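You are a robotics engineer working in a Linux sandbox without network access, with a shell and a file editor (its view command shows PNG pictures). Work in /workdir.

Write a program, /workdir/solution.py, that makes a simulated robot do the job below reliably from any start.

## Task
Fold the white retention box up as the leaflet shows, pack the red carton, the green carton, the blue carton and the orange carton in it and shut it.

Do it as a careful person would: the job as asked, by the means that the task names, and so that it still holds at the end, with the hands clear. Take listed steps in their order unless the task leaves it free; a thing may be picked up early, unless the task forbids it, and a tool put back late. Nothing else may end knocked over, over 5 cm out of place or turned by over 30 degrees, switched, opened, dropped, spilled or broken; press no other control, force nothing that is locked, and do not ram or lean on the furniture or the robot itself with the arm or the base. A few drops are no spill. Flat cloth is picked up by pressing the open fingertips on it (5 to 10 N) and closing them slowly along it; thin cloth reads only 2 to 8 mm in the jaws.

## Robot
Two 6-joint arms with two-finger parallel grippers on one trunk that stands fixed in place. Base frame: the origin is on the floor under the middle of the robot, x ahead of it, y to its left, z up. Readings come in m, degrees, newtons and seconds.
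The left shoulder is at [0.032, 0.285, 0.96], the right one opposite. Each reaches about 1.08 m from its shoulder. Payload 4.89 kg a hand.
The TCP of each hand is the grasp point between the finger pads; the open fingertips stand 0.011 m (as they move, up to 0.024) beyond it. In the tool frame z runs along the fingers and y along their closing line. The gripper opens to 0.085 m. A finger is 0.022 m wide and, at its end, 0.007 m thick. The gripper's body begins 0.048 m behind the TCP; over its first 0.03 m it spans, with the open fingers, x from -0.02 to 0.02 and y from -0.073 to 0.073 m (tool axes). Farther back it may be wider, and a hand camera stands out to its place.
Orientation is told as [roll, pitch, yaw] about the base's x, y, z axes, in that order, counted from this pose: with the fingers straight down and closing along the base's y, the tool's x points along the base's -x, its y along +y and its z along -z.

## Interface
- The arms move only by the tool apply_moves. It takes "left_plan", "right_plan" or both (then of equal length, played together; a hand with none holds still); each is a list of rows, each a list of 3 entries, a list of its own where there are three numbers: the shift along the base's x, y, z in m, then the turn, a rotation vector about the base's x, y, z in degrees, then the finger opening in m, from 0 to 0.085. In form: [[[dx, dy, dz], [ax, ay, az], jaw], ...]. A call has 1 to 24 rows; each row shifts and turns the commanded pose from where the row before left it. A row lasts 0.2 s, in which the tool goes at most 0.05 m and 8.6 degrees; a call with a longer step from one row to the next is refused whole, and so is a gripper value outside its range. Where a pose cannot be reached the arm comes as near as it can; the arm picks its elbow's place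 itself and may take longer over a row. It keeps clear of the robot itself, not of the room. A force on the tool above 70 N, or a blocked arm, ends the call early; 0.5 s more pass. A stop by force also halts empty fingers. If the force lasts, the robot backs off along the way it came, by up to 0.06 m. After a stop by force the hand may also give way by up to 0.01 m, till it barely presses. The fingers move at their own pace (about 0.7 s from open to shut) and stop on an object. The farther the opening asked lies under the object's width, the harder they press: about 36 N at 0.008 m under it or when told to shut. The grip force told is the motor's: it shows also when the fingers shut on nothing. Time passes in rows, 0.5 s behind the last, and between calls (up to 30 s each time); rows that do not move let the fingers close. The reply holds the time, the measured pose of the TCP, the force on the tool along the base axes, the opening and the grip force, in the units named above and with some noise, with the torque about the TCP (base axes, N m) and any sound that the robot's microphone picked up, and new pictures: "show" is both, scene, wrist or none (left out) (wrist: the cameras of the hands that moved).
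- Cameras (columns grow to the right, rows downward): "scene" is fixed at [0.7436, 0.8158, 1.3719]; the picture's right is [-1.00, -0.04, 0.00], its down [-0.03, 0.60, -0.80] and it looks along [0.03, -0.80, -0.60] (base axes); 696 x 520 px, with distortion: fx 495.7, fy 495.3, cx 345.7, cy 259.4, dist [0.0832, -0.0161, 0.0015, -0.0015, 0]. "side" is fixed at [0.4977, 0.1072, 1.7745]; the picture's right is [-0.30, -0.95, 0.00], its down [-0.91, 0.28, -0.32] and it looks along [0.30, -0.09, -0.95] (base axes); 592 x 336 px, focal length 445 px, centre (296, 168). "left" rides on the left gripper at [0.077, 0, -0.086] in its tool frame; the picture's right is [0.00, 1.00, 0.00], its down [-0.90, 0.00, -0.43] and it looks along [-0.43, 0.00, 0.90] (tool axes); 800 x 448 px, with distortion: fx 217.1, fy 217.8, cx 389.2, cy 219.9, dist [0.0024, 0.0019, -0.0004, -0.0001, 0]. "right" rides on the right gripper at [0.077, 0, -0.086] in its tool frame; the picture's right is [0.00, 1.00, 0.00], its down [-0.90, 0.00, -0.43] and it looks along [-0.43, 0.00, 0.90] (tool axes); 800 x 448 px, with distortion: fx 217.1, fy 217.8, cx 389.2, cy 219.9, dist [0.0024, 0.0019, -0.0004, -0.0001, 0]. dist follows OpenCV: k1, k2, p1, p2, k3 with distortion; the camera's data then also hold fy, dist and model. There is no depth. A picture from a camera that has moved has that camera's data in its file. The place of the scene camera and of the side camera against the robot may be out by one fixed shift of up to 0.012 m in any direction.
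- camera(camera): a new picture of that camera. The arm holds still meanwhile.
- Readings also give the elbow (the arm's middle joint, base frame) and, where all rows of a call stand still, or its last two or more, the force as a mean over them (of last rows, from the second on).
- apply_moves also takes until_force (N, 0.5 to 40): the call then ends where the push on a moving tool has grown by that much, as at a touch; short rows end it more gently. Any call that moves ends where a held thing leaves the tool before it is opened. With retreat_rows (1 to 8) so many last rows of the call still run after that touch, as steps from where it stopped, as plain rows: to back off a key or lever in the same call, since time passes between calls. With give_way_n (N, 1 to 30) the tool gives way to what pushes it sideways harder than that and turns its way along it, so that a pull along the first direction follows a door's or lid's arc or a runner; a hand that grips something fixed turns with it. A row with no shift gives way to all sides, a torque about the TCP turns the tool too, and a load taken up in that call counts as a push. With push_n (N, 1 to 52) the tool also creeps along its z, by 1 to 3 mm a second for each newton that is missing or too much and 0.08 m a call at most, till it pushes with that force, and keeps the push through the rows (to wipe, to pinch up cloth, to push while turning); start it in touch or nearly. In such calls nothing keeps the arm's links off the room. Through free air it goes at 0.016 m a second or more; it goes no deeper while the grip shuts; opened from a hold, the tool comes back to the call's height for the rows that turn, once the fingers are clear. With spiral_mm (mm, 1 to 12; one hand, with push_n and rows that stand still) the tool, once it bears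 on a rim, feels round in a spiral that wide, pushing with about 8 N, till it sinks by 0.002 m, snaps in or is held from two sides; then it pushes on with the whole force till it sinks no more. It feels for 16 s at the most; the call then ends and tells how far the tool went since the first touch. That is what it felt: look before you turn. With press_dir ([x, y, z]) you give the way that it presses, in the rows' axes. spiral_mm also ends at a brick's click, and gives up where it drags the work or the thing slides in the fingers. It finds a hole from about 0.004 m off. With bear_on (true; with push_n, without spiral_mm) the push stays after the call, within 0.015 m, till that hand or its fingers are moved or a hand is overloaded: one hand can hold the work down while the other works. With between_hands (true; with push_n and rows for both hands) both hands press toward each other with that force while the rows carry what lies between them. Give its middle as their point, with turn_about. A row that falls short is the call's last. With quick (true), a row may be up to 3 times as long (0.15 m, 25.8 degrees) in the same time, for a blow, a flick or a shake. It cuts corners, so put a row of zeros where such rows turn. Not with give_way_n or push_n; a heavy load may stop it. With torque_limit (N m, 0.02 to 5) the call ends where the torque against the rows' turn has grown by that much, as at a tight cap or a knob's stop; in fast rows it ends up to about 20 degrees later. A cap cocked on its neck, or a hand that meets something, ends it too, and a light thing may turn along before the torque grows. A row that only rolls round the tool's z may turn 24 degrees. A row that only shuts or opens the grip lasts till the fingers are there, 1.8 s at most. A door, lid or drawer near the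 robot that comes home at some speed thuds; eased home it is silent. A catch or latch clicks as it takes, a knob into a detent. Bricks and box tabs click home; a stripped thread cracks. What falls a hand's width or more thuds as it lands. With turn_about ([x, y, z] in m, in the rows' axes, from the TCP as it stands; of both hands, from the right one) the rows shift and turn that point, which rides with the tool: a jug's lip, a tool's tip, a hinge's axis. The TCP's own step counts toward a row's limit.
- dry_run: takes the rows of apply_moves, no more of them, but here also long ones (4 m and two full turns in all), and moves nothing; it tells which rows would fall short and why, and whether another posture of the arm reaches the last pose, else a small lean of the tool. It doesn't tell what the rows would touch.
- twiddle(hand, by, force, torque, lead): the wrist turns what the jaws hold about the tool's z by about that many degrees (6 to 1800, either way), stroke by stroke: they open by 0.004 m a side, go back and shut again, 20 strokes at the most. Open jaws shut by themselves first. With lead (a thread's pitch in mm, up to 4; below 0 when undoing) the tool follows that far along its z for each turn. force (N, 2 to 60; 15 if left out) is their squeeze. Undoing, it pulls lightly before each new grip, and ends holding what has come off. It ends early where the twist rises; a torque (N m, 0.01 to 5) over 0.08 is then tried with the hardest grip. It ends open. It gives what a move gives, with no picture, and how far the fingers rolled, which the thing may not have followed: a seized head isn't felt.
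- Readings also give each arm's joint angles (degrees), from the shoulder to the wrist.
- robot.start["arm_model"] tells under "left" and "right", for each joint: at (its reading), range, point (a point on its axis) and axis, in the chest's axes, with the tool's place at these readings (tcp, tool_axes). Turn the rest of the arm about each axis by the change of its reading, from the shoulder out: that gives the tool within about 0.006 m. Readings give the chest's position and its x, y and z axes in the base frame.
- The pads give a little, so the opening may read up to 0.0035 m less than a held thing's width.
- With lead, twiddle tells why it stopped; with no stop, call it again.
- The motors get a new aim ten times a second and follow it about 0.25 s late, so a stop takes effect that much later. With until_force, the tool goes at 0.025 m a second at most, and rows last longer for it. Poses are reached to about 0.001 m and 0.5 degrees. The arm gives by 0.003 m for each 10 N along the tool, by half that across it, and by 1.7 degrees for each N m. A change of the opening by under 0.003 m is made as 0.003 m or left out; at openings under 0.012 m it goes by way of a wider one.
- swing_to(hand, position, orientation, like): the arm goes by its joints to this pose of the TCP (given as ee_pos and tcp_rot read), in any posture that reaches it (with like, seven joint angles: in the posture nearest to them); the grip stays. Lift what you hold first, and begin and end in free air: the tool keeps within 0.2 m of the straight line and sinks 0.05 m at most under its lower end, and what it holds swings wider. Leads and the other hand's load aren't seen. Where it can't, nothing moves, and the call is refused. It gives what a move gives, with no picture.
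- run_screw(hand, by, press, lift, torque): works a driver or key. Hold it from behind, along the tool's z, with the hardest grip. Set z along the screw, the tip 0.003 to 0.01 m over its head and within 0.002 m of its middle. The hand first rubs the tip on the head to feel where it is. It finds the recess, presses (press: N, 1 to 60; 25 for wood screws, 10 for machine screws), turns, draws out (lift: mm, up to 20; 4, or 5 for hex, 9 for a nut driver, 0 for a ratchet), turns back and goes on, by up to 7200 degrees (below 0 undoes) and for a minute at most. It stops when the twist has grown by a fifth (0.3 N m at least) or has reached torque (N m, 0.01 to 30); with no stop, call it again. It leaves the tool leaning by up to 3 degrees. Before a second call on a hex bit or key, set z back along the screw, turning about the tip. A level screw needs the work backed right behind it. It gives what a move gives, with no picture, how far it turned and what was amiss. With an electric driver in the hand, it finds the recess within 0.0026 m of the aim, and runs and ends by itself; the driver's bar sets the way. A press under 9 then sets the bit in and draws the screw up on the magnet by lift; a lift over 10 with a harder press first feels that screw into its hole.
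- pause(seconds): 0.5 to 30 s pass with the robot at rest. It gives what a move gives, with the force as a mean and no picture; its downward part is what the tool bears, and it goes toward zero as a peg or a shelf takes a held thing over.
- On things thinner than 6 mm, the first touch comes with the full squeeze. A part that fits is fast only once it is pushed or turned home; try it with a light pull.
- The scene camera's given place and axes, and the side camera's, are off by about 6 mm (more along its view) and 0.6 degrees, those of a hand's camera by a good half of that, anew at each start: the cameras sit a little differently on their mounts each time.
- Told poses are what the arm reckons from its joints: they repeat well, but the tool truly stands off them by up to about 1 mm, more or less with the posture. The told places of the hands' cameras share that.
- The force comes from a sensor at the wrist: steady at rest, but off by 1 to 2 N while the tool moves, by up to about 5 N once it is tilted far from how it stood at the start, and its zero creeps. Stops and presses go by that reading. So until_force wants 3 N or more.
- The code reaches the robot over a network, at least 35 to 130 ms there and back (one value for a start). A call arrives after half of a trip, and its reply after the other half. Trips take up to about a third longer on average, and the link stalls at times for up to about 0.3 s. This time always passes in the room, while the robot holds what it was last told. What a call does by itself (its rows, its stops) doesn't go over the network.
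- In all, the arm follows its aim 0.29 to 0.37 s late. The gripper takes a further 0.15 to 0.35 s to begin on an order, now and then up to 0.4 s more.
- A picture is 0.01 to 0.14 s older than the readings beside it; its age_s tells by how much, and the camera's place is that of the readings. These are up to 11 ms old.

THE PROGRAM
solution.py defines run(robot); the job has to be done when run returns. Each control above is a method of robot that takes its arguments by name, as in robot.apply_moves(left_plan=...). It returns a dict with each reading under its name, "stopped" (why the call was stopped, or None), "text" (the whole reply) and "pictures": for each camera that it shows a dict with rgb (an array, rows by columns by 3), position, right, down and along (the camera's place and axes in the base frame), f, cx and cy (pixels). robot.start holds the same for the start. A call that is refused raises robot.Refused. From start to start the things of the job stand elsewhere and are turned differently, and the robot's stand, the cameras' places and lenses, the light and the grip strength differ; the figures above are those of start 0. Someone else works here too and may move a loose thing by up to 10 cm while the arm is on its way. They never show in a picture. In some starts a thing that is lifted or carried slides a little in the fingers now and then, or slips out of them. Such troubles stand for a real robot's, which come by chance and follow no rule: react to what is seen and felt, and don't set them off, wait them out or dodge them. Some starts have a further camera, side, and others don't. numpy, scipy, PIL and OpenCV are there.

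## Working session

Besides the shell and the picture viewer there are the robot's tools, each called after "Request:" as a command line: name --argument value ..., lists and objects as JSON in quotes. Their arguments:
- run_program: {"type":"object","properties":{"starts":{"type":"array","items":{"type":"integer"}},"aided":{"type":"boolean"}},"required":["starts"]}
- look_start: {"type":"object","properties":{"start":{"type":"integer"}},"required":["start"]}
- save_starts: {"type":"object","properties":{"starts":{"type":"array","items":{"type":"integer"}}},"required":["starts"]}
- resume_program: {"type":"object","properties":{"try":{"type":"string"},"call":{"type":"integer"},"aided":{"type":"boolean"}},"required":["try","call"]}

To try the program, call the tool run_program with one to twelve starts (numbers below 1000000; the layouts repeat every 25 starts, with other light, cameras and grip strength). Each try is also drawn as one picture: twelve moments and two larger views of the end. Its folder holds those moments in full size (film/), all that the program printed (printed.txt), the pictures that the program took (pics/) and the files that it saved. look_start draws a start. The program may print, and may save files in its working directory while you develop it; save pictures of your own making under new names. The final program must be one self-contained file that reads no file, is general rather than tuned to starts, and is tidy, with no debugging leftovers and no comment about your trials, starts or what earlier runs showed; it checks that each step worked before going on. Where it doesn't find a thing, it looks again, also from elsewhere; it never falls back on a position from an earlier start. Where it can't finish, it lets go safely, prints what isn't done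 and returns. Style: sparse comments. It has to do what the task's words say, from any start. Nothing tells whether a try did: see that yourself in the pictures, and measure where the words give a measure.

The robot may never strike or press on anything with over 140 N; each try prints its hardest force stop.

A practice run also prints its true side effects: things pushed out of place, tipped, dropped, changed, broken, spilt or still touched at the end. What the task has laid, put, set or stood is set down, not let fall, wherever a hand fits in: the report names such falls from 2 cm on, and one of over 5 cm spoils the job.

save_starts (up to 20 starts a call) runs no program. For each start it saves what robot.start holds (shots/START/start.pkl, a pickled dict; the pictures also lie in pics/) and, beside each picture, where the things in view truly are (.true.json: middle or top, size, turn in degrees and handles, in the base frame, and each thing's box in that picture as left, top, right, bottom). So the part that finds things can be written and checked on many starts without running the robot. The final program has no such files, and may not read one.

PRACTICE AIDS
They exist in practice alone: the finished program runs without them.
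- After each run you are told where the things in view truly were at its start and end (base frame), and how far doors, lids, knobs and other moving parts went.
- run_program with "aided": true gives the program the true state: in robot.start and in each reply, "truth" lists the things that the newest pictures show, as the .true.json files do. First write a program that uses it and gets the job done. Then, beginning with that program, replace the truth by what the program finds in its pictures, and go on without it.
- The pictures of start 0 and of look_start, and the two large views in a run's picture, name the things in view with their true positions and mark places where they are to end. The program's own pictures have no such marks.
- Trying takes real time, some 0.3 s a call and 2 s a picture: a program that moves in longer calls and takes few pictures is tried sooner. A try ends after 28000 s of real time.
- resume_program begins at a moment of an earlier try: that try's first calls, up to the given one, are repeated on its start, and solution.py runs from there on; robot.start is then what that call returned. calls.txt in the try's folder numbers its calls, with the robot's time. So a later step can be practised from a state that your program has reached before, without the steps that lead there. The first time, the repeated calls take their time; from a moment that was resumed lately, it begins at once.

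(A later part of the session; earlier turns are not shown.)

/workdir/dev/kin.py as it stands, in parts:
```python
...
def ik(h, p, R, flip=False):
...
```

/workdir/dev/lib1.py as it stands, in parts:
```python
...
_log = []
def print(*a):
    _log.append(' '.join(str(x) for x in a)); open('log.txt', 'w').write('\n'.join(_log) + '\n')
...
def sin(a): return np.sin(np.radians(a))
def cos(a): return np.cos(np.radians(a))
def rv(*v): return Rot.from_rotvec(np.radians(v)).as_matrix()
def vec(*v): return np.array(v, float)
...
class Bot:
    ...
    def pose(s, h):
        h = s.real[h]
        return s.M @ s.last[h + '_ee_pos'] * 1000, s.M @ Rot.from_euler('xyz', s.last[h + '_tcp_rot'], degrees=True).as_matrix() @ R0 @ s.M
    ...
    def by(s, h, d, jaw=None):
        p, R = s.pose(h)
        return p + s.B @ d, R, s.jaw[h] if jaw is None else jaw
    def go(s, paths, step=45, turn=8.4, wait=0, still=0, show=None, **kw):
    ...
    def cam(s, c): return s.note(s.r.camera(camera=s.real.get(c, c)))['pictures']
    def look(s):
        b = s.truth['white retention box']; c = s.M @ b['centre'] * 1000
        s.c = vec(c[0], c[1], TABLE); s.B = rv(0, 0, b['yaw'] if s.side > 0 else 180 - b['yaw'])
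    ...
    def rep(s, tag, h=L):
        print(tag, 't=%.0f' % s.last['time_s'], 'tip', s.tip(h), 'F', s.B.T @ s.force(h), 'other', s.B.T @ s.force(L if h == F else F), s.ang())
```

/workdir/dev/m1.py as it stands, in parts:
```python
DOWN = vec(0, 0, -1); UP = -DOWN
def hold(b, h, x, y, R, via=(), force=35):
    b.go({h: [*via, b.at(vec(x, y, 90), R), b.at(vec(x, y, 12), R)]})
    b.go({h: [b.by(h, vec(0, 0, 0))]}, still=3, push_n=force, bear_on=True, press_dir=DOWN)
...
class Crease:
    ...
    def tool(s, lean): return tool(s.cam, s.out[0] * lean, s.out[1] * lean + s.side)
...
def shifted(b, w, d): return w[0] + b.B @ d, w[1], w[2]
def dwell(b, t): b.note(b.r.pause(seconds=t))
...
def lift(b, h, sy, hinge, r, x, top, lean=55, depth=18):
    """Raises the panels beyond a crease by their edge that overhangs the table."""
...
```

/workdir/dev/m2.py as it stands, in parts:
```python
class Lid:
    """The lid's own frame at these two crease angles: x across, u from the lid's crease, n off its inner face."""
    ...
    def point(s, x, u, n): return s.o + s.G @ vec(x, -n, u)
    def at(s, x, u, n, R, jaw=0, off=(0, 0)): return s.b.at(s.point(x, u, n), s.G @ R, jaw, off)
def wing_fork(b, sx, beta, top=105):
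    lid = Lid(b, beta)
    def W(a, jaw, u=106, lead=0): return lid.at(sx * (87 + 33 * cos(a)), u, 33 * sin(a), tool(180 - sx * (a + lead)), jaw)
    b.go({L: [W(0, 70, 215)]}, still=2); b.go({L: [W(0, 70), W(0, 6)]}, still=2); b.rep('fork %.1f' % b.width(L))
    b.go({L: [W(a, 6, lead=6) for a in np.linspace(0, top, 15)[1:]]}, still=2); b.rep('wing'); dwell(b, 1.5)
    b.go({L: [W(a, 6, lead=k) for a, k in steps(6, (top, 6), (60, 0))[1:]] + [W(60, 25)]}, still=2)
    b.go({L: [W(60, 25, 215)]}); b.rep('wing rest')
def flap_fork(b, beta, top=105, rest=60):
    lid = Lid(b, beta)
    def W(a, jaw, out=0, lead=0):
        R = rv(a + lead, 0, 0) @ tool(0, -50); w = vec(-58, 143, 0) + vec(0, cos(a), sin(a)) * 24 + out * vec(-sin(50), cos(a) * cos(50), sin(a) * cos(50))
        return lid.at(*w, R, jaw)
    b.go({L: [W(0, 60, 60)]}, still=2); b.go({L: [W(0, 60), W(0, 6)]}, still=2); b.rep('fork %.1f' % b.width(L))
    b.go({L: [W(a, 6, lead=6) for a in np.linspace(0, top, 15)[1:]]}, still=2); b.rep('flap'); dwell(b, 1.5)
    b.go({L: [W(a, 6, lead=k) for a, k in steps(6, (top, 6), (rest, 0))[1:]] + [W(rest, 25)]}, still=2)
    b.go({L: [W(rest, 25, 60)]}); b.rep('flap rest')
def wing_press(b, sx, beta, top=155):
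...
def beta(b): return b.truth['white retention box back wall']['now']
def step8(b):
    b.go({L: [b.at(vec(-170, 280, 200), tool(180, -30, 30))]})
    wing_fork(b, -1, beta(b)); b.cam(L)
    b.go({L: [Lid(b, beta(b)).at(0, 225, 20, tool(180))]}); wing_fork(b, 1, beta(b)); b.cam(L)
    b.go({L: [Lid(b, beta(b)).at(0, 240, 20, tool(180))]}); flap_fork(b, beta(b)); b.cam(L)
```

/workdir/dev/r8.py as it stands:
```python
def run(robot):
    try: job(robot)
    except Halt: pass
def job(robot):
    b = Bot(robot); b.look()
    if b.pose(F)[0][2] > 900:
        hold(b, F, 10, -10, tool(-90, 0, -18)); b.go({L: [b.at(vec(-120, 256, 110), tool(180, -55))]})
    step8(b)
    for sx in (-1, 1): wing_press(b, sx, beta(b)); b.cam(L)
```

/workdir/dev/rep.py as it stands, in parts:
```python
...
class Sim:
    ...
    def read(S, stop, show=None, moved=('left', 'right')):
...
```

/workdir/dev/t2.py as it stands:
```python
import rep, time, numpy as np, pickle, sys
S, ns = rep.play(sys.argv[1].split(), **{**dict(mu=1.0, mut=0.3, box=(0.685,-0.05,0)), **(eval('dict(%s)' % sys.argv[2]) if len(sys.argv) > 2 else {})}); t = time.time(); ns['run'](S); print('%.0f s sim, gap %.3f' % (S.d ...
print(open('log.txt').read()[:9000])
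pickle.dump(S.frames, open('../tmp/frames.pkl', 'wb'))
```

```bash
cd /workdir/dev; sed -i 's/rv(a + lead, 0, 0) @ tool(0, -50)/rv(a + lead, 0, 0) @ tool(180, -50)/; s/tool(180 - sx \* (a + lead)), jaw)/tool(180 - sx * (a + lead), 0, -12 * sin(a)), jaw)/' m2.py
INIT="init={'side':(152,90),'ear':(145,85),'front wall':(90,90),'wall top':(97,90),'inner wall':(100,90),'back wall':(87,42)}"
python t2.py "lib1.py m1.py m2.py r8.py" "box=(0.637,-0.02,0),mu=0.6,mut=0.5,$INIT" | sed 's/RS=.*IW=90//' | cut -c1-360
```

```text
97 s sim, gap 0.153 {('left lid wing', 'left link-1'): (17.9, 57.2), ('left lid wing', 'left cpl-1'): (5.1, 57.3)} (0.05, 'left body', 'right body', 71) {'left': 50, 'right': 93}
  note ['sound: a click']
fork 6.0 t=14 tip [-120.   203.    98.1] F [0. 0. 0.] other [-0.1  0.6 34.9]  BW=37 box [637.  -20.1 741.6] -0.0 0
wing t=18 tip [-79.  183.9 123.9] F [-1.5  2.   2.4] other [-0.1  0.  36.2]  BW=38 L=1 LLW=104 box [637.  -20.  741.7] -0.1 0
wing rest t=28 tip [-103.5  272.2  187.1] F [0. 0. 0.] other [ 0.   0.6 35.2]  BW=37 LLW=60 box [637.1 -20.  741.6] -0.2 0
fork 6.0 t=34 tip [120.  202.8  98.5] F [0. 0. 0.] other [ 0.   0.4 34.7]  BW=37 LLW=60 box [637.1 -20.1 741.6] -0.2 0
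wing t=38 tip [ 78.8 183.7 124. ] F [0.7 2.1 2.3] other [-0.6  0.9 34.2]  BW=38 L=1 RLW=104 LLW=60 box [636.7 -19.9 741.6] 0.2 0
wing rest t=48 tip [103.5 272.  187.5] F [0. 0. 0.] other [-0.8  0.8 34.6]  BW=38 RLW=60 LLW=60 box [636.6 -20.  741.6] 0.5 0
fork 6.0 t=54 tip [-58.  251.2 135.5] F [0. 0. 0.] other [-0.7  0.6 36.1]  BW=38 RLW=60 LLW=60 box [636.6 -20.  741.6] 0.4 0
flap t=58 tip [-58.3 213.4 136. ] F [-1.8  1.8  2.6] other [-0.7  0.6 36.1]  BW=36 L=2 RLW=60 LLW=52 LF=104 box [636.5 -20.  741.6] 0.6 0
flap rest t=68 tip [-103.9  224.1  183. ] F [0. 0. 0.] other [-0.6  0.3 35. ]  BW=38 RLW=60 LLW=60 LF=60 box [636.5 -20.1 741.6] 0.7 0
upright t=72 tip [-92.  167.5 108. ] F [-5.3 -0.6 -0.7] other [-0.5  0.2 35.6]  BW=40 RLW=60 LLW=113 LF=60 box [636.6 -20.1 741.7] 0.6 0
down t=74 tip [-91.9 214.2  30. ] F [-4.  -1.7  0.5] other [-0.5  0.1 28.7]  BW=6 L=-4 RLW=60 LLW=113 LF=60 box [636.7 -20.  741.7] 0.4 0
pressed t=77 tip [-68.8 214.7  16.7] F [-3.9 -0.1  2.9] other [ 1.   0.1 35.1]  BW=2 L=-3 RLW=60 LLW=152 LF=60 box [637.4 -20.1 741.6] -0.6 0
press rest t=82 tip [-125.9  181.5  142. ] F [0. 0. 0.] other [ 0.9  0.  34.3]  BW=38 RLW=60 LLW=92 LF=60 box [637.4 -20.1 741.6] -0.7 0
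upright t=87 tip [ 92.  167.7 108. ] F [ 4.8 -0.1 -0.2] other [ 0.4  0.2 35.2]  BW=40 RLW=110 LLW=92 LF=60 box [637.1 -20.  741.6] -0.2 0
down t=89 tip [ 91.8 214.2  30.1] F [ 4.3 -1.9  0.6] other [ 0.3  0.2 35.4]  BW=6 L=-5 RLW=108 LLW=92 LF=60 box [636.9 -20.  741.6] 0.0 0
pressed t=92 tip [ 68.7 214.7  16.7] F [ 3.6 -0.2  3.2] other [-1.1  0.5 35.1]  BW=2 L=-3 RLW=151 LLW=92 LF=60 box [636.3 -20.1 741.6] 0.9 0
press rest t=97 tip [125.8 181.5 142. ] F [0. 0. 0.] other [-1.   0.5 38.5]  BW=38 RLW=91 LLW=92 LF=60 box [636.2 -20.1 741.6] 1.0 0
```

```bash
cd /workdir/dev; python - <<'EOF'
s=open('m2.py').read()
s=s.replace("-12 * sin(a)","-32 * sin(a)")
s=s[:s.index('def step8')]+'''def step8(b):
    b.go({L: [b.at(vec(-170, 280, 200), tool(180, -30, 30))]}); flap_fork(b, beta(b)); b.cam(L)
    b.go({L: [Lid(b, beta(b)).at(-120, 215, 40, tool(180))]}); wing_fork(b, -1, beta(b)); b.cam(L)
    wing_fork(b, 1, beta(b)); b.cam(L)
'''
s=s.replace("b.go({L: [W(60, 25, 215)]}); b.rep('wing rest')","b.go({L: [W(60, 25, 150, 0, 30), W(60, 25, 215, 0, 50)]}); b.rep('wing rest')")
s=s.replace("def W(a, jaw, u=106, lead=0): return lid.at(sx * (87 + 33 * cos(a)), u, 33 * sin(a),","def W(a, jaw, u=106, lead=0, n=0): return lid.at(sx * (87 + 33 * cos(a)), u, 33 * sin(a) + n,")
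open('m2.py','w').write(s)
EOF
sed -i 's/for sx in (-1, 1): wing_press/for sx in (1, -1): wing_press/' r8.py
INIT="init={'side':(152,90),'ear':(145,85),'front wall':(90,90),'wall top':(97,90),'inner wall':(100,90),'back wall':(87,42)}"
python t2.py "lib1.py m1.py m2.py r8.py" "box=(0.637,-0.02,0),mu=0.6,mut=0.5,$INIT" | sed 's/RS=.*IW=90//' | cut -c1-360; cat lib1.py m1.py m2.py r8.py > ../solution.py
```

```text
97 s sim, gap 0.153 {('lid flap', 'left link-1'): (11.7, 42.9), ('lid flap', 'left cpl-1'): (6.9, 42.9)} (0.05, 'left body', 'right body', 69) {'left': 50, 'right': 93}
  note ['sound: a click']
fork 6.0 t=14 tip [-58.  251.4 135.3] F [0. 0. 0.] other [-0.1  0.8 40.7]  BW=37 box [637.  -20.1 741.6] -0.0 0
flap t=18 tip [-58.4 213.8 135.8] F [-1.9  2.1  2.6] other [-0.2  0.6 36.6]  BW=36 L=1 LF=105 box [636.9 -20.1 741.6] 0.1 0
flap rest t=27 tip [-104.   224.3  182.8] F [0. 0. 0.] other [-0.2  0.3 33. ]  BW=38 LF=61 box [636.9 -20.3 741.6] 0.3 0
fork 6.0 t=34 tip [-120.   202.8   98.4] F [0. 0. 0.] other [-0.3  0.3 35.9]  BW=38 LF=61 box [636.9 -20.3 741.6] 0.3 0
wing t=38 tip [-78.9 184.1 123.8] F [-0.8  3.1  2.2] other [ 0.   0.2 37.1]  BW=40 L=-1 LLW=106 LF=46 box [637.1 -20.3 741.7] 0.2 0
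wing rest t=48 tip [-103.5  241.4  227.1] F [0. 0. 0.] other [ 0.2  0.3 35.9]  BW=38 LLW=62 LF=61 box [637.2 -20.2 741.6] 0.0 0
fork 6.0 t=52 tip [120.  202.6  98.7] F [0. 0. 0.] other [ 0.1  0.3 16.2]  BW=38 LLW=62 LF=61 box [637.2 -20.2 741.6] 0.0 0
wing t=57 tip [ 78.4 183.8 124.2] F [-1.2  3.4  2.8] other [-0.1  0.3 35.7]  BW=39 RLW=104 LLW=62 LF=48 box [637.  -20.2 741.6] 0.2 0
wing rest t=67 tip [103.5 241.1 227.4] F [0. 0. 0.] other [-0.4  0.5 36.2]  BW=38 RLW=60 LLW=62 LF=61 box [636.8 -20.2 741.6] 0.5 0
upright t=72 tip [ 91.8 167.6 108. ] F [ 3.8 -0.4 -0.6] other [-0.5  0.4 34.9]  BW=39 L=-1 RLW=101 LLW=62 LF=61 box [636.7 -20.3 741.6] 0.7 0
down t=74 tip [ 91.5 214.8  30.1] F [3.3 0.2 1.2] other [-0.5  0.3 34.7]  BW=4 L=-4 RLW=98 LLW=62 LF=60 box [636.6 -20.3 741.5] 1.0 0
pressed t=76 tip [ 68.7 214.7  16.8] F [ 2.2 -0.7 14.1] other [-6.9 -2.7 94.1]  BW=2 L=-3 RLW=149 LLW=62 LF=60 box [636.4 -20.3 741.6] 1.2 0
press rest t=82 tip [125.8 181.5 142. ] F [0. 0. 0.] other [-0.8  0.1 33.5]  BW=38 RLW=90 LLW=62 LF=61 box [636.4 -20.3 741.6] 1.3 0
upright t=87 tip [-92.2 167.6 108. ] F [-5.8 -0.1 -0.1] other [-0.2  0.6 38.8]  BW=40 RLW=90 LLW=117 LF=61 box [636.6 -20.2 741.6] 1.0 0
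down t=89 tip [-91.9 214.2  30.1] F [-4.9 -2.2  0.5] other [-0.1  0.5 34.5]  BW=7 L=-5 RLW=90 LLW=118 LF=61 box [636.7 -20.1 741.6] 0.8 0
pressed t=91 tip [-68.8 214.7  16.6] F [-2.9  0.   3.1] other [ 1.   0.3 27.7]  BW=2 L=-3 RLW=90 LLW=154 LF=60 box [637.3 -20.1 741.6] 0.1 0
press rest t=97 tip [-125.8  181.5  142. ] F [0. 0. 0.] other [ 1.   0.2 37.6]  BW=38 RLW=90 LLW=94 LF=61 box [637.3 -20.1 741.6] 0.0 0
```

```bash
cd /workdir/dev; python - <<'EOF'
s=open('m2.py').read()
s=s.replace("-32 * sin(a)","-12 * sin(a)")
s=s[:s.index('def step8')]+'''def step8(b):
    b.go({L: [b.at(vec(-170, 280, 200), tool(180, -30, 30))]})
    wing_fork(b, -1, beta(b)); b.cam(L); wing_fork(b, 1, beta(b)); b.cam(L)
    b.go({L: [Lid(b, beta(b)).at(0, 240, 20, tool(180))]}); flap_fork(b, beta(b)); b.cam(L)
'''
s=s.replace("[W(60, 25, 150, 0, 30), W(60, 25, 215, 0, 50)]","[W(60, 25, 215)]")
s=s.replace("tool(180, -50); w = vec(-58, 143, 0) + vec(0, cos(a), sin(a)) * 24 + out * vec(-sin(50), cos(a) * cos(50), sin(a) * cos(50))","tool(180, -30); w = vec(-25, 143, 0) + vec(0, cos(a), sin(a)) * 24 + out * vec(-sin(30), cos(a) * cos(30), sin(a) * cos(30))")
s=s.replace("W(0, 60, 60)","W(0, 60, 45)").replace("W(rest, 25, 60)","W(rest, 25, 45)")
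open('m2.py','w').write(s)
EOF
sed -i 's/for sx in (1, -1): wing_press/for sx in (-1, 1): wing_press/' r8.py
INIT="init={'side':(152,90),'ear':(145,85),'front wall':(90,90),'wall top':(97,90),'inner wall':(100,90),'back wall':(87,42)}"
python t2.py "lib1.py m1.py m2.py r8.py" "box=(0.637,-0.02,0),mu=0.6,mut=0.5,$INIT" | sed 's/RS=.*IW=90//' | cut -c1-360; cat lib1.py m1.py m2.py r8.py > ../solution.py
```

```text
95 s sim, gap 0.046 {} (0.05, 'left body', 'right body', 56) {'left': 50, 'right': 93}
  note ['sound: a click']
fork 6.0 t=14 tip [-120.   203.    98.1] F [0. 0. 0.] other [-0.1  0.6 34.9]  BW=37 box [637.  -20.1 741.6] -0.0 0
wing t=18 tip [-79.  183.9 123.9] F [-1.5  2.   2.4] other [-0.1  0.  36.2]  BW=38 L=1 LLW=104 box [637.  -20.  741.7] -0.1 0
wing rest t=28 tip [-103.5  272.2  187.1] F [0. 0. 0.] other [ 0.   0.6 35.2]  BW=37 LLW=60 box [637.1 -20.  741.6] -0.2 0
fork 6.0 t=32 tip [120.  202.9  98.4] F [0. 0. 0.] other [ 0.   0.5 33.4]  BW=37 LLW=60 box [637.1 -20.  741.6] -0.2 0
wing t=37 tip [ 78.8 183.7 124.1] F [0.9 2.1 2.4] other [-0.6  1.  35.4]  BW=38 L=1 RLW=104 LLW=60 box [636.7 -19.9 741.6] 0.2 0
wing rest t=46 tip [103.5 271.9 187.5] F [0. 0. 0.] other [-0.8  0.9 39.5]  BW=38 RLW=60 LLW=60 box [636.6 -19.9 741.6] 0.5 0
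fork 6.0 t=52 tip [-25.  251.1 135.5] F [0. 0. 0.] other [-0.5  0.5 26.7]  BW=38 RLW=60 LLW=60 box [636.6 -20.  741.6] 0.4 0
flap t=56 tip [-25.1 213.6 136.1] F [-1.   2.1  2.6] other [-0.7  0.6 35.6]  BW=36 L=1 RLW=60 LLW=60 LF=104 box [636.5 -20.1 741.6] 0.6 0
flap rest t=66 tip [-47.5 224.  183.3] F [0. 0. 0.] other [-0.6  0.4 40.8]  BW=38 RLW=60 LLW=60 LF=61 box [636.5 -20.3 741.6] 0.7 0
upright t=70 tip [-92.1 167.6 107.9] F [-5.2 -0.6 -0.7] other [-0.4  0.3 36.1]  BW=40 RLW=60 LLW=113 LF=61 box [636.6 -20.3 741.7] 0.5 0
down t=72 tip [-91.9 214.2  30. ] F [-4.5 -2.3  0.5] other [-0.4  0.2 35. ]  BW=6 L=-5 RLW=60 LLW=112 LF=60 box [636.7 -20.2 741.7] 0.4 0
pressed t=75 tip [-68.8 214.7  16.6] F [-3.9  0.   2.7] other [ 0.3  0.3 34.2]  BW=2 L=-3 RLW=60 LLW=154 LF=60 box [637.  -20.2 741.6] 0.0 0
press rest t=80 tip [-125.8  181.5  141.9] F [0. 0. 0.] other [ 0.3  0.2 36.5]  BW=38 RLW=60 LLW=94 LF=61 box [637.  -20.1 741.6] -0.0 0
upright t=85 tip [ 91.8 167.6 107.9] F [ 4.6 -0.5 -0.6] other [ 0.2  0.2 39.9]  BW=39 RLW=105 LLW=94 LF=61 box [636.8 -20.2 741.6] 0.3 0
down t=87 tip [ 91.8 214.6  30.1] F [ 3.8 -0.9  0.9] other [-0.1  0.1 35.2]  BW=5 L=-4 RLW=102 LLW=94 LF=60 box [636.7 -20.2 741.6] 0.5 0
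pressed t=90 tip [ 68.7 214.7  16.8] F [3.4 0.  3.5] other [-1.2  0.4 35.1]  BW=2 L=-3 RLW=149 LLW=94 LF=60 box [636.1 -20.2 741.6] 1.2 0
press rest t=95 tip [125.9 181.5 142. ] F [0. 0. 0.] other [-0.6  0.1 16.2]  BW=38 RLW=90 LLW=94 LF=61 box [636.1 -20.2 741.6] 1.3 0
```

Request:
resume_program --try "027_start19" --call 114 --aided true

```text
start 19: the program ran to its end; ended at 375 s after 40 calls; force stops 0; side effects: ret box is still touched; picture: runs/028_start19/film.png
truly, at the start (base frame, m): white retention box middle [0.749, -0.095, 0.741], turned -2.0 degrees; red carton middle [0.802, 0.389, 0.75], turned -116.0 degrees; white retention box inside top [0.749, -0.093, 0.743], turned -2.0 degrees; green carton middle [0.833, 0.281, 0.75], turned 128.0 degrees; blue carton middle [0.67, -0.389, 0.75], turned -167.0 degrees; orange carton middle [0.922, -0.333, 0.75], turned 96.0 degrees; white retention box left front ear middle [0.628, -0.194, 0.741], turned to -0.0 degrees (shut 90.0, open 0.0); white retention box left lid wing middle [0.648, 0.113, 0.741], turned to 0.0 degrees (shut 90.0, open 0.0); white retention box left back ear middle [0.634, 0.011, 0.741], turned to 0.0 degrees (shut 90.0, open 0.0); white retention box inner wall middle [0.744, -0.257, 0.741], turned to -0.0 degrees (shut 90.0, open 0.0); white retention box wall top middle [0.745, -0.228, 0.741], turned to -0.0 degrees (shut 90.0, open 0.0); white retention box front wall middle [0.746, -0.198, 0.741], turned to -0.0 degrees (shut 90.0, open 0.0); white retention box left side middle [0.631, -0.091, 0.741], turned to -0.0 degrees (shut 90.0, open 0.0); white retention box lid middle [0.755, 0.106, 0.741], turned to 0.0 degrees (shut 90.0, open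 0.0); white retention box lid flap middle [0.758, 0.2, 0.741], turned to 0.0 degrees (shut 90.0, open 0.0); white retention box back wall middle [0.752, 0.008, 0.741], turned to -0.0 degrees (shut 90.0, open 0.0)
truly, at the end (base frame, m): white retention box middle [0.641, -0.018, 0.741], turned 0.0 degrees; red carton middle [0.802, 0.389, 0.75], turned -116.0 degrees; white retention box inside top [0.641, -0.017, 0.743], turned 0.0 degrees; green carton middle [0.833, 0.281, 0.75], turned 128.0 degrees; blue carton middle [0.67, -0.389, 0.75], turned -167.0 degrees; orange carton middle [0.922, -0.333, 0.75], turned 96.0 degrees; white retention box inner wall middle [0.64, -0.088, 0.768], turned to 85.8 degrees (shut 90.0, open 0.0); white retention box front wall middle [0.64, -0.095, 0.768], turned to 89.5 degrees (shut 90.0, open 0.0); white retention box wall top middle [0.64, -0.092, 0.794], turned to 93.4 degrees (shut 90.0, open 0.0); white retention box right front ear middle [0.703, -0.092, 0.768], turned to 89.6 degrees (shut 90.0, open 0.0); white retention box right side middle [0.732, -0.019, 0.768], turned to 89.6 degrees (shut 90.0, open 0.0); white retention box left side middle [0.549, -0.018, 0.768], turned to 89.6 degrees (shut 90.0, open 0.0); white retention box right back ear middle [0.703, 0.058, 0.768], turned to 83.6 degrees (shut 90.0, open 0.0); white retention box left back ear middle [0.578, 0.058, 0.768], turned to 84.3 degrees (shut 90.0, open 0.0); white retention box back wall middle [0.641, 0.085, 0.744], turned to 5.5 degrees (shut 90.0, open 0.0); white retention box right lid wing middle [0.729, 0.184, 0.772], turned to 89.3 degrees (shut 90.0, open 0.0)
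truly, parts that move: white retention box left front ear turns from 90 (shut) to 0 (open) degrees: -0 at the start, -0 to 90 on the way, 89.6 at the end; white retention box left lid wing turns from 90 (shut) to 0 (open) degrees: 0 at the start, 0 to 150.1 on the way, 85.8 at the end; white retention box left back ear turns from 90 (shut) to 0 (open) degrees: 0 at the start, 0 to 85.6 on the way, 84.3 at the end; white retention box inner wall turns from 90 (shut) to 0 (open) degrees: -0 at the start, -0 to 101.3 on the way, 85.8 at the end; white retention box wall top turns from 90 (shut) to 0 (open) degrees: -0 at the start, -0 to 93.6 on the way, 93.4 at the end; white retention box front wall turns from 90 (shut) to 0 (open) degrees: -0 at the start, -0 to 90.5 on the way, 89.5 at the end; white retention box left side turns from 90 (shut) to 0 (open) degrees: -0 at the start, -0 to 89.9 on the way, 89.6 at the end; white retention box lid turns from 90 (shut) to 0 (open) degrees: 0 at the start, -2.7 to 2.7 on the way, -1.7 at the end
```

```bash
cd /workdir; ./last 300
```

```text
/workdir/runs/028_start19
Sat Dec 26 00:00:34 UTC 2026
fork 5.5 t=289 tip [-120.1  204.5   96.5] F [ 0.1 -2.4  2. ] other [-4.5 -2.7 34. ] IW=86 FW=90 WT=94 RS=90 LFE=90 LS=90 RBE=86 BW=37 LBE=86 box [639. -19. 741.] 0.0 0
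wing t=293 tip [-78.1 183.4 122.8] F [ 3.  -2.9 -0.5] other [-5.  -1.2 34.3] IW=86 FW=90 WT=94 RS=90 LFE=90 LLW=107 LS=90 RBE=86 BW=37 LBE=86 L=2 box [639. -19. 741.] 0.0 0
wing rest t=303 tip [-104.2  274.1  184.3] F [-0.9 -3.   0.9] other [-3.5 -0.1 33.4] IW=86 FW=90 WT=94 RS=90 LFE=90 LLW=59 LS=90 RBE=85 BW=36 LBE=85 L=2 box [639. -18. 741.] 0.0 0
fork 6.1 t=309 tip [120.  204.8  96. ] F [-0.4 -3.1  1. ] other [-3.2  0.  33.8] IW=86 FW=90 WT=94 RS=90 LFE=90 LLW=59 LS=90 RBE=85 BW=36 LBE=85 L=2 RLW=1 box [639. -18. 741.] 0.0 0
wing t=313 tip [ 79.1 186.8 120.5] F [ 1.  -1.1  1. ] other [-2.6  0.6 33.6] IW=86 FW=90 WT=94 RS=90 LFE=90 LLW=59 LS=90 RBE=86 BW=36 LBE=85 LF=-1 RLW=111 box [640. -18. 741.] 0.0 0
wing rest t=323 tip [102.7 277.2 182.4] F [-0.2 -2.1  1. ] other [-2.1  1.2 35.3] IW=86 FW=90 WT=94 RS=90 LFE=90 LLW=59 LS=90 RBE=86 BW=37 LBE=86 LF=-1 RLW=61 box [640. -18. 741.] 0.0 0
fork 6.4 t=329 tip [-25.1 251.3 134.6] F [ 0.3 -0.7  1.7] other [-1.8  1.8 35.6] IW=86 FW=90 WT=94 RS=90 LFE=90 LLW=59 LS=90 RBE=86 BW=37 LBE=86 LF=-1 RLW=61 RFE=90 box [640. -18. 741.] 0.0 0
flap t=334 tip [-24.6 213.8 135.9] F [-0.4  3.7  1.7] other [-1.4  2.1 35.1] IW=86 FW=90 WT=94 RS=90 LFE=90 LLW=59 LS=90 RBE=86 BW=37 LBE=86 LF=107 L=3 RLW=61 RFE=90 box [640. -18. 741.] 0.0 0
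flap rest t=344 tip [-47.8 224.6 182.3] F [ 0.7  0.9 -1. ] other [-0.6  1.1 35.2] IW=86 FW=90 WT=93 RS=90 LFE=90 LLW=59 LS=90 RBE=86 BW=38 LBE=86 LF=59 RLW=61 RFE=90 box [640. -18. 741.] 0.0 0
upright t=348 tip [-91.9 167.9 107.4] F [-4.5  0.2 -1.3] other [-0.3  1.5 34.8] IW=86 FW=90 WT=93 RS=90 LFE=90 LLW=101 LS=90 RBE=86 BW=38 LBE=86 LF=59 RLW=61 RFE=90 box [641. -18. 741.] 0.0 0
down t=350 tip [-90.  215.2  30.3] F [-2.9  1.   0.1] other [ 0.   1.6 35.1] IW=86 FW=90 WT=93 RS=90 LFE=90 LLW=103 LS=90 RBE=84 BW=38 LBE=84 LF=59 L=-3 RLW=61 RFE=90 box [641. -18. 741.] 0.0 0
pressed t=353 tip [-67.7 214.8  17.4] F [-3.1  0.7  1.8] other [ 0.6  1.3 34.9] IW=86 FW=90 WT=93 RS=90 LFE=90 LLW=150 LS=90 RBE=84 BW=38 LBE=84 LF=58 L=-2 RLW=61 RFE=90 box [641. -18. 741.] 0.0 0
press rest t=359 tip [-126.3  181.7  140.4] F [-0.8  0.5 -0.8] other [ 0.5  1.3 34.6] IW=86 FW=90 WT=93 RS=90 LFE=90 LLW=86 LS=90 RBE=84 BW=8 LBE=84 LF=58 L=-2 RLW=61 RFE=90 box [641. -18. 741.] 0.0 0
upright t=364 tip [ 91.7 209.3  47.8] F [ 3.4 -0.7 -1.5] other [-0.1  1.1 35.1] IW=86 FW=90 WT=93 RS=90 LFE=90 LLW=86 LS=90 RBE=84 BW=8 LBE=84 LF=58 L=-1 RLW=112 RFE=90 box [641. -18. 741.] 0.0 0
down t=366 tip [ 90.5 215.6  30.3] F [ 2.4 -0.4 -0.8] other [-0.2  1.1 34.9] IW=86 FW=90 WT=93 RS=90 LFE=90 LLW=86 LS=90 RBE=84 BW=8 LBE=84 LF=58 L=-2 RLW=112 RFE=90 box [641. -18. 741.] 0.0 0
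pressed t=368 tip [ 67.6 214.2  17.4] F [2.4 0.5 0.8] other [-0.2  0.8 35. ] IW=86 FW=90 WT=93 RS=90 LFE=90 LLW=86 LS=90 RBE=84 BW=8 LBE=84 LF=58 L=-2 RLW=154 RFE=90 box [641. -18. 741.] 0.0 0
press rest t=374 tip [125.4 181.7 140.9] F [-1.1 -0.6 -0.9] other [-0.2  1.1 34.8] IW=86 FW=90 WT=93 RS=90 LFE=90 LLW=86 LS=90 RBE=84 BW=6 LBE=84 LF=58 L=-2 RLW=89 RFE=90 box [641. -18. 741.] 0.0 0
```

```bash
cd /workdir/dev; cat > m3.py <<'EOF'
def raise_lid(b):
    b.go({L: [b.at(vec(-150, 240, 130), tool(180, -30, 10))]})
    lift(b, L, 1, 76.5, 170, -88.5, 92)
def shut(b):
    R = rv(-40, 0, 0) @ tool(0, -88); jaw = 75; j = rv(-40, 0, 0) @ vec(0, -1, 0)
    def V(beta, theta, u=62, gap=0, x=-68):
        lid = Lid(b, beta, theta); m = lid.G[:, 1]; p = lid.point(x, u, -1.5 - gap) + m * (np.abs(m @ R[:, :2]) @ [11, 3.5])
        if theta > 55: p = p + lid.G[:, 2] * (26 - p[1]) / lid.G[1, 2]
        return b.at(p - j * (jaw / 2 + 3.5), R, jaw)
    def pusher(f, h): return b.at(vec(-55, 76.5 - f, 54.6 + h), tool(-90, 0, -12), 0, (-11, 0))
    ledge = tool(-90, 0, -45)
    b.go({F: [b.at(vec(-30, -90, 120), ledge), b.at(vec(-30, -73, 64), ledge, 0, (11, 0))]})
    b.go({F: [b.by(F, vec(0, 0, 0))]}, still=3, push_n=30, bear_on=True, press_dir=DOWN); b.rep('ledge', F); b.look()
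    a = beta(b)
    b.go({L: [V(a, 0, 62, 25, -140)]}, still=2); b.go({L: [V(a, 0, 62, 25)]}, show='wrist')
    b.go({L: [V(k, 0) for k in np.linspace(a, 90, 8)]}, still=1, show='wrist'); b.rep('up')
    for t0, t1 in ((0, 32), (32, 42), (42, 53)):
        b.go({L: [V(90, k) for k in np.linspace(t0, t1, 5)[1:]]}, still=1, show='wrist'); b.rep('lid %d' % t1)
    b.go({F: [b.by(F, vec(0, -10, 12)), b.by(F, vec(0, -50, 20))]}); b.rep('free')
    b.go({L: [V(90, 56), V(90, 66)]}, step=4, still=1, show='wrist'); b.rep('lid 66'); b.look()
    b.go({F: [pusher(195, 25), pusher(170, 21)]}, show='wrist'); b.rep('pusher', F)
    for f, h, t in ((162, 14, 65), (150, 6, 64), (138, 5, 64), (138, 5, 69), (140, 5, 74)):
        b.go({F: [pusher(f, h)], L: [V(90, t)]}, step=3, still=1, show='wrist'); b.rep('flap', F)
    b.go({F: [pusher(160, 8)]}, step=8); b.rep('flap free', F)
    b.go({L: [V(90, 82)]}, step=3, still=1, show='wrist'); b.rep('lid 82')
    b.go({F: [b.at(vec(-20, -90, 105), tool(-90, 0, -12)), b.at(vec(0, -52, 90), tool(-90, 0, -12))]})
    b.go({F: [b.at(vec(0, -52, 68), tool(-90, 0, -12))]}, step=5); b.go({L: [V(90, 82, 62, 2, -150)]}); b.rep('L off', F)
    b.go({F: [b.at(vec(0, -52, 58), tool(-90, 0, -12))]}, step=3, still=2, show='wrist'); b.rep('home', F); dwell(b, 2)
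    b.go({F: [b.by(F, vec(0, 0, 60))]}, step=5, show='both'); b.rep('off', F); dwell(b, 10); b.cam(F); b.rep('end', F)
EOF
cat > r9.py <<'EOF'
def run(robot):
    try: job(robot)
    except Halt: pass
def job(robot):
    b = Bot(robot); b.look()
    if b.pose(F)[0][2] > 900: hold(b, F, 10, -10, tool(-90, 0, -18))
    raise_lid(b); b.cam(L); b.go({F: [b.by(F, vec(0, 0, 110))]}); b.look()
    b.go({L: [b.at(vec(-170, 220, 120), tool(90, -60))]})
    shut(b)
EOF
INIT="init={'side':(152,90),'ear':(145,85),'front wall':(90,90),'wall top':(97,90),'inner wall':(100,90),'back wall':(87,8),'wing':(152,88),'flap':(105,59)}"
python t2.py "lib1.py m1.py m2.py m3.py r9.py" "box=(0.641,-0.02,0),mu=0.6,mut=0.5,$INIT" | sed 's/RS=.*IW=90//' | cut -c1-360; cat lib1.py m1.py m2.py m3.py r9.py > ../solution.py
```

```text
28 s sim, gap -1.000 {('left lid wing', 'left foll-1'): (11.7, 12.4)} (0.05, 'left body', 'right body', 12) {'left': 99, 'right': 91}
  note ['sound: a click']
lifted t=14 tip [-80.2  79.4 152.2] F [-0.8  1.8  0.9] other [-0.1  0.7 37.2]  BW=88 L=5 RLW=88 LLW=88 LF=59 box [641.  -20.1 741.6] 0.0 0
lift rest t=17 tip [-130.1  220.6   82.8] F [0. 0. 0.] other [-0.2  0.5 34.1]  BW=47 RLW=88 LLW=88 LF=59 box [640.9 -20.1 741.6] 0.1 0
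ledge t=26 tip [-30.3 -65.4  63.5] F [-3.5 -2.7 35.5] other [0. 0. 0.]  BW=47 RLW=88 LLW=88 LF=59 box [640.7 -20.2 741.6] 0.1 0
  note ['left hand out of reach, approached as far as the arm can: row 4 left joints [  26.5   64.7  137.6  276.9  118.1 -111.9] -1.000']
STOP None t=27 tip [-161.5  216.3   87.6] F [0. 0. 0.] other [-5.7 -0.1 35.9]  BW=47 RLW=88 LLW=88 LF=59 box [640.3 -20.2 741.6] 0.1 0
```

```bash
cd /workdir/dev; cat > q.py <<'EOF'
import kin, numpy as np
exec(open('lib1.py').read().replace("def print","def print2"))
for x in (0.52,0.56,0.60):
  for tilt in (2,10,15,20):
    R=rv(0,tilt,0)@rv(-40,0,0)@tool(0,-90)
    print(x,tilt,[kin.ik('left',vec(x,y,z),R).round() for y,z in ((0.03,0.79),(0.16,0.79),(-0.06,0.79))])
EOF
python q.py
```

```text
0.52 2 [array([  43.,   72.,  105.,  265.,  133., -138.]), array([  27.,   74.,  121.,  283.,  117., -139.]), array([  51.,   74.,   92.,  253.,  141., -138.])]
0.52 10 [array([  43.,   67.,  111.,  254.,  132., -131.]), array([  26.,   69.,  126.,  274.,  116., -135.]), array([  51.,   68.,   98.,  241.,  139., -128.])]
0.52 15 [array([  43.,   63.,  114.,  248.,  131., -127.]), array([  26.,   65.,  129.,  268.,  115., -133.]), array([  50.,   65.,  102.,  234.,  138., -123.])]
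0.52 20 [array([  42.,   60.,  117.,  241.,  129., -123.]), array([  26.,   62.,  132.,  261.,  114., -131.]), array([  50.,   61.,  105.,  227.,  136., -118.])]
0.56 2 [array([  40.,   72.,  102.,  262.,  130., -138.]), array([  24.,   73.,  117.,  278.,  114., -139.]), array([  47.,   74.,   89.,  250.,  137., -138.])]
0.56 10 [array([  40.,   67.,  108.,  252.,  129., -132.]), array([  24.,   68.,  122.,  269.,  113., -136.]), array([  47.,   69.,   95.,  239.,  136., -129.])]
0.56 15 [array([  39.,   64.,  111.,  245.,  128., -128.]), array([  23.,   64.,  125.,  263.,  112., -134.]), array([  47.,   66.,   98.,  232.,  135., -125.])]
0.56 20 [array([  39.,   60.,  113.,  238.,  126., -125.]), array([  23.,   61.,  127.,  257.,  111., -132.]), array([  46.,   62.,  101.,  225.,  133., -120.])]
0.6 2 [array([  37.,   73.,   98.,  258.,  127., -139.]), array([  21.,   72.,  113.,  273.,  111., -139.]), array([  44.,   75.,   85.,  247.,  134., -138.])]
0.6 10 [array([  37.,   68.,  104.,  249.,  126., -133.]), array([  21.,   67.,  118.,  265.,  111., -136.]), array([  44.,   70.,   91.,  237.,  133., -130.])]
0.6 15 [array([  36.,   64.,  106.,  242.,  125., -129.]), array([  21.,   64.,  121.,  258.,  110., -134.]), array([  44.,   67.,   94.,  230.,  132., -126.])]
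0.6 20 [array([  36.,   61.,  109.,  236.,  123., -126.]), array([  21.,   60.,  123.,  252.,  109., -133.]), array([  43.,   63.,   97.,  224.,  130., -122.])]
```

```bash
cd /workdir/dev; python - <<'EOF'
s=open('m3.py').read()
s=s.replace("    R = rv(-40, 0, 0) @ tool(0, -88); jaw = 75; j = rv(-40, 0, 0) @ vec(0, -1, 0)\n","    jaw = 75\n")
s=s.replace("        lid = Lid(b, beta, theta); m = lid.G[:, 1];","        G = rv(0, np.interp(beta + theta, [50, 120], [25, 10]), 0) @ rv(-40, 0, 0); R = G @ tool(0, -90); j = -G[:, 1]\n        lid = Lid(b, beta, theta); m = lid.G[:, 1];")
s=s.replace("V(a, 0, 62, 25, -140)]}","shifted(b, V(a, 0, 62, 12, -140), UP * 30)]}").replace("V(a, 0, 62, 25)]","V(a, 0, 62, 12)]")
open('m3.py','w').write(s)
EOF
INIT="init={'side':(152,90),'ear':(145,85),'front wall':(90,90),'wall top':(97,90),'inner wall':(100,90),'back wall':(87,8),'wing':(152,88),'flap':(105,59)}"
python t2.py "lib1.py m1.py m2.py m3.py r9.py" "box=(0.641,-0.02,0),mu=0.6,mut=0.5,$INIT" | sed 's/RS=.*IW=90//' | cut -c1-460; cat lib1.py m1.py m2.py m3.py r9.py > ../solution.py
```

```text
77 s sim, gap 0.148 {('left lid wing', 'left foll-1'): (11.7, 12.4), ('left lid wing', 'left foll1'): (13.4, 29.1), ('lid', 'left foll1'): (4.1, 32.2), ('lid flap', 'right link1'): (17.5, 49.5), ('lid flap', 'right link-1'): (0.9, 53.4), ('lid flap', 'right foll1'): (9.6, 56.0), ('lid flap', 'right cpl1'): (4.7, 58.8)} (0.05, 'left body', 'right body', 12) {'left': 99, 'right': 91}
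  note ['sound: a click']
lifted t=14 tip [-80.2  79.4 152.2] F [-0.8  1.8  0.9] other [-0.1  0.7 37.2]  BW=88 L=5 RLW=88 LLW=88 LF=59 box [641.  -20.1 741.6] 0.0 0
lift rest t=17 tip [-130.1  220.6   82.8] F [0. 0. 0.] other [-0.2  0.5 34.1]  BW=47 RLW=88 LLW=88 LF=59 box [640.9 -20.1 741.6] 0.1 0
ledge t=26 tip [-30.3 -65.4  63.5] F [-3.5 -2.7 35.5] other [0. 0. 0.]  BW=47 RLW=88 LLW=88 LF=59 box [640.7 -20.2 741.6] 0.1 0
up t=32 tip [-75.8 119.4  91.3] F [-2.1  1.4 -0.4] other [-7.4 -2.8 30.6]  BW=88 L=4 RLW=88 LLW=88 LF=59 box [639.7 -20.2 741.6] 0.1 0
lid 32 t=34 tip [-72.8  87.1  88.5] F [-2.1  5.9  0.6] other [-7.6 -8.4 30.3]  BW=90 L=29 RLW=88 LLW=88 LF=59 box [639.3 -20.  743.5] 0.3 2
lid 42 t=36 tip [-72.7  76.9  83.6] F [-0.9  5.   1.2] other [-6.  -5.1 27.9]  BW=90 L=40 RLW=88 LLW=88 LF=59 box [638.8 -19.5 743. ] 0.7 1
lid 53 t=37 tip [-72.7  66.8  76.5] F [-0.3  4.1  2.5] other [-1.1 -0.1 25.8]  BW=90 L=51 RLW=88 LLW=88 LF=59 box [638.1 -19.  742.2] 1.2 1
free t=38 tip [-72.8  67.   77.3] F [-0.2  1.3  3.8] other [0. 0. 0.]  BW=90 L=49 RLW=88 LLW=88 LF=59 box [638.2 -20.5 741.6] 1.7 0
lid 66 t=41 tip [-72.7  57.4  66.4] F [-0.2  0.1  5.5] other [0. 0. 0.]  BW=90 L=58 RLW=88 LLW=88 LF=59 box [639.2 -28.5 741.7] 3.0 0
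pusher t=43 tip [ -55.  -104.2   73.3] F [0. 0. 0.] other [0.1 1.9 3.8]  BW=90 L=57 RLW=88 LLW=88 LF=59 box [639.2 -28.5 741.7] 3.1 0
flap t=45 tip [-55.  -96.9  66. ] F [-0.2 -4.5 -2. ] other [-0.6  9.3 11.5]  BW=90 L=53 RLW=88 LLW=88 LF=73 box [641.3 -37.9 744.3] 4.9 3
flap t=47 tip [-55.  -85.   57.9] F [-0.  -4.6 -2.5] other [-0.8  9.3 11.4]  BW=90 L=52 RLW=88 LLW=88 LF=94 box [641.6 -38.6 744.4] 5.1 3
flap t=49 tip [-54.8 -74.6  58.1] F [  0.4 -11.3   5. ] other [-0.4 12.9 16.3]  BW=90 L=49 RLW=88 LLW=88 LF=107 box [641.6 -38.9 744.2] 5.1 2
flap t=50 tip [-54.9 -74.   58.5] F [ 0.5 -7.3  4. ] other [-1.4  4.2 10.7]  BW=90 L=58 RLW=88 LLW=88 LF=113 box [641.6 -38.9 744.7] 5.1 3
flap t=52 tip [-55.1 -74.3  58.8] F [-0.5 -1.6  7.6] other [-0.7  6.  19.7]  BW=89 L=63 RLW=88 LLW=88 LF=111 box [641.6 -38.8 744.9] 5.1 3
flap free t=53 tip [-55.  -94.4  60.4] F [ 0.1 -0.8  0.3] other [-0.3  0.4  4.2]  BW=90 L=59 RLW=88 LLW=88 LF=77 box [641.7 -38.8 744.9] 5.1 3
lid 82 t=55 tip [-75.3  58.5  56.9] F [-13.6   9.1  40. ] other [ 3.7 -9.9 -7.7]  BW=89 L=62 RLW=88 LLW=88 LF=72 box [644.8 -35.4 750.5] 8.2 8
L off t=60 tip [  0.9 -52.6  69.2] F [0. 0. 0.] other [0. 0. 0.]  BW=51 L=34 RLW=88 LLW=88 LF=66 box [646.2   8.5 741.6] 39.3 0
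home t=61 tip [  0.  -52.   57.9] F [0. 0. 0.] other [0. 0. 0.]  BW=51 L=34 RLW=88 LLW=88 LF=66 box [646.2   8.5 741.6] 39.3 0
off t=67 tip [  0.  -52.  117.9] F [0. 0. 0.] other [0. 0. 0.]  BW=51 L=34 RLW=88 LLW=88 LF=66 box [646.2   8.5 741.6] 39.3 0
end t=77 tip [  0.  -52.  117.9] F [0. 0. 0.] other [0. 0. 0.]  BW=50 L=34 RLW=88 LLW=88 LF=66 box [646.2   8.5 741.6] 39.3 0
```

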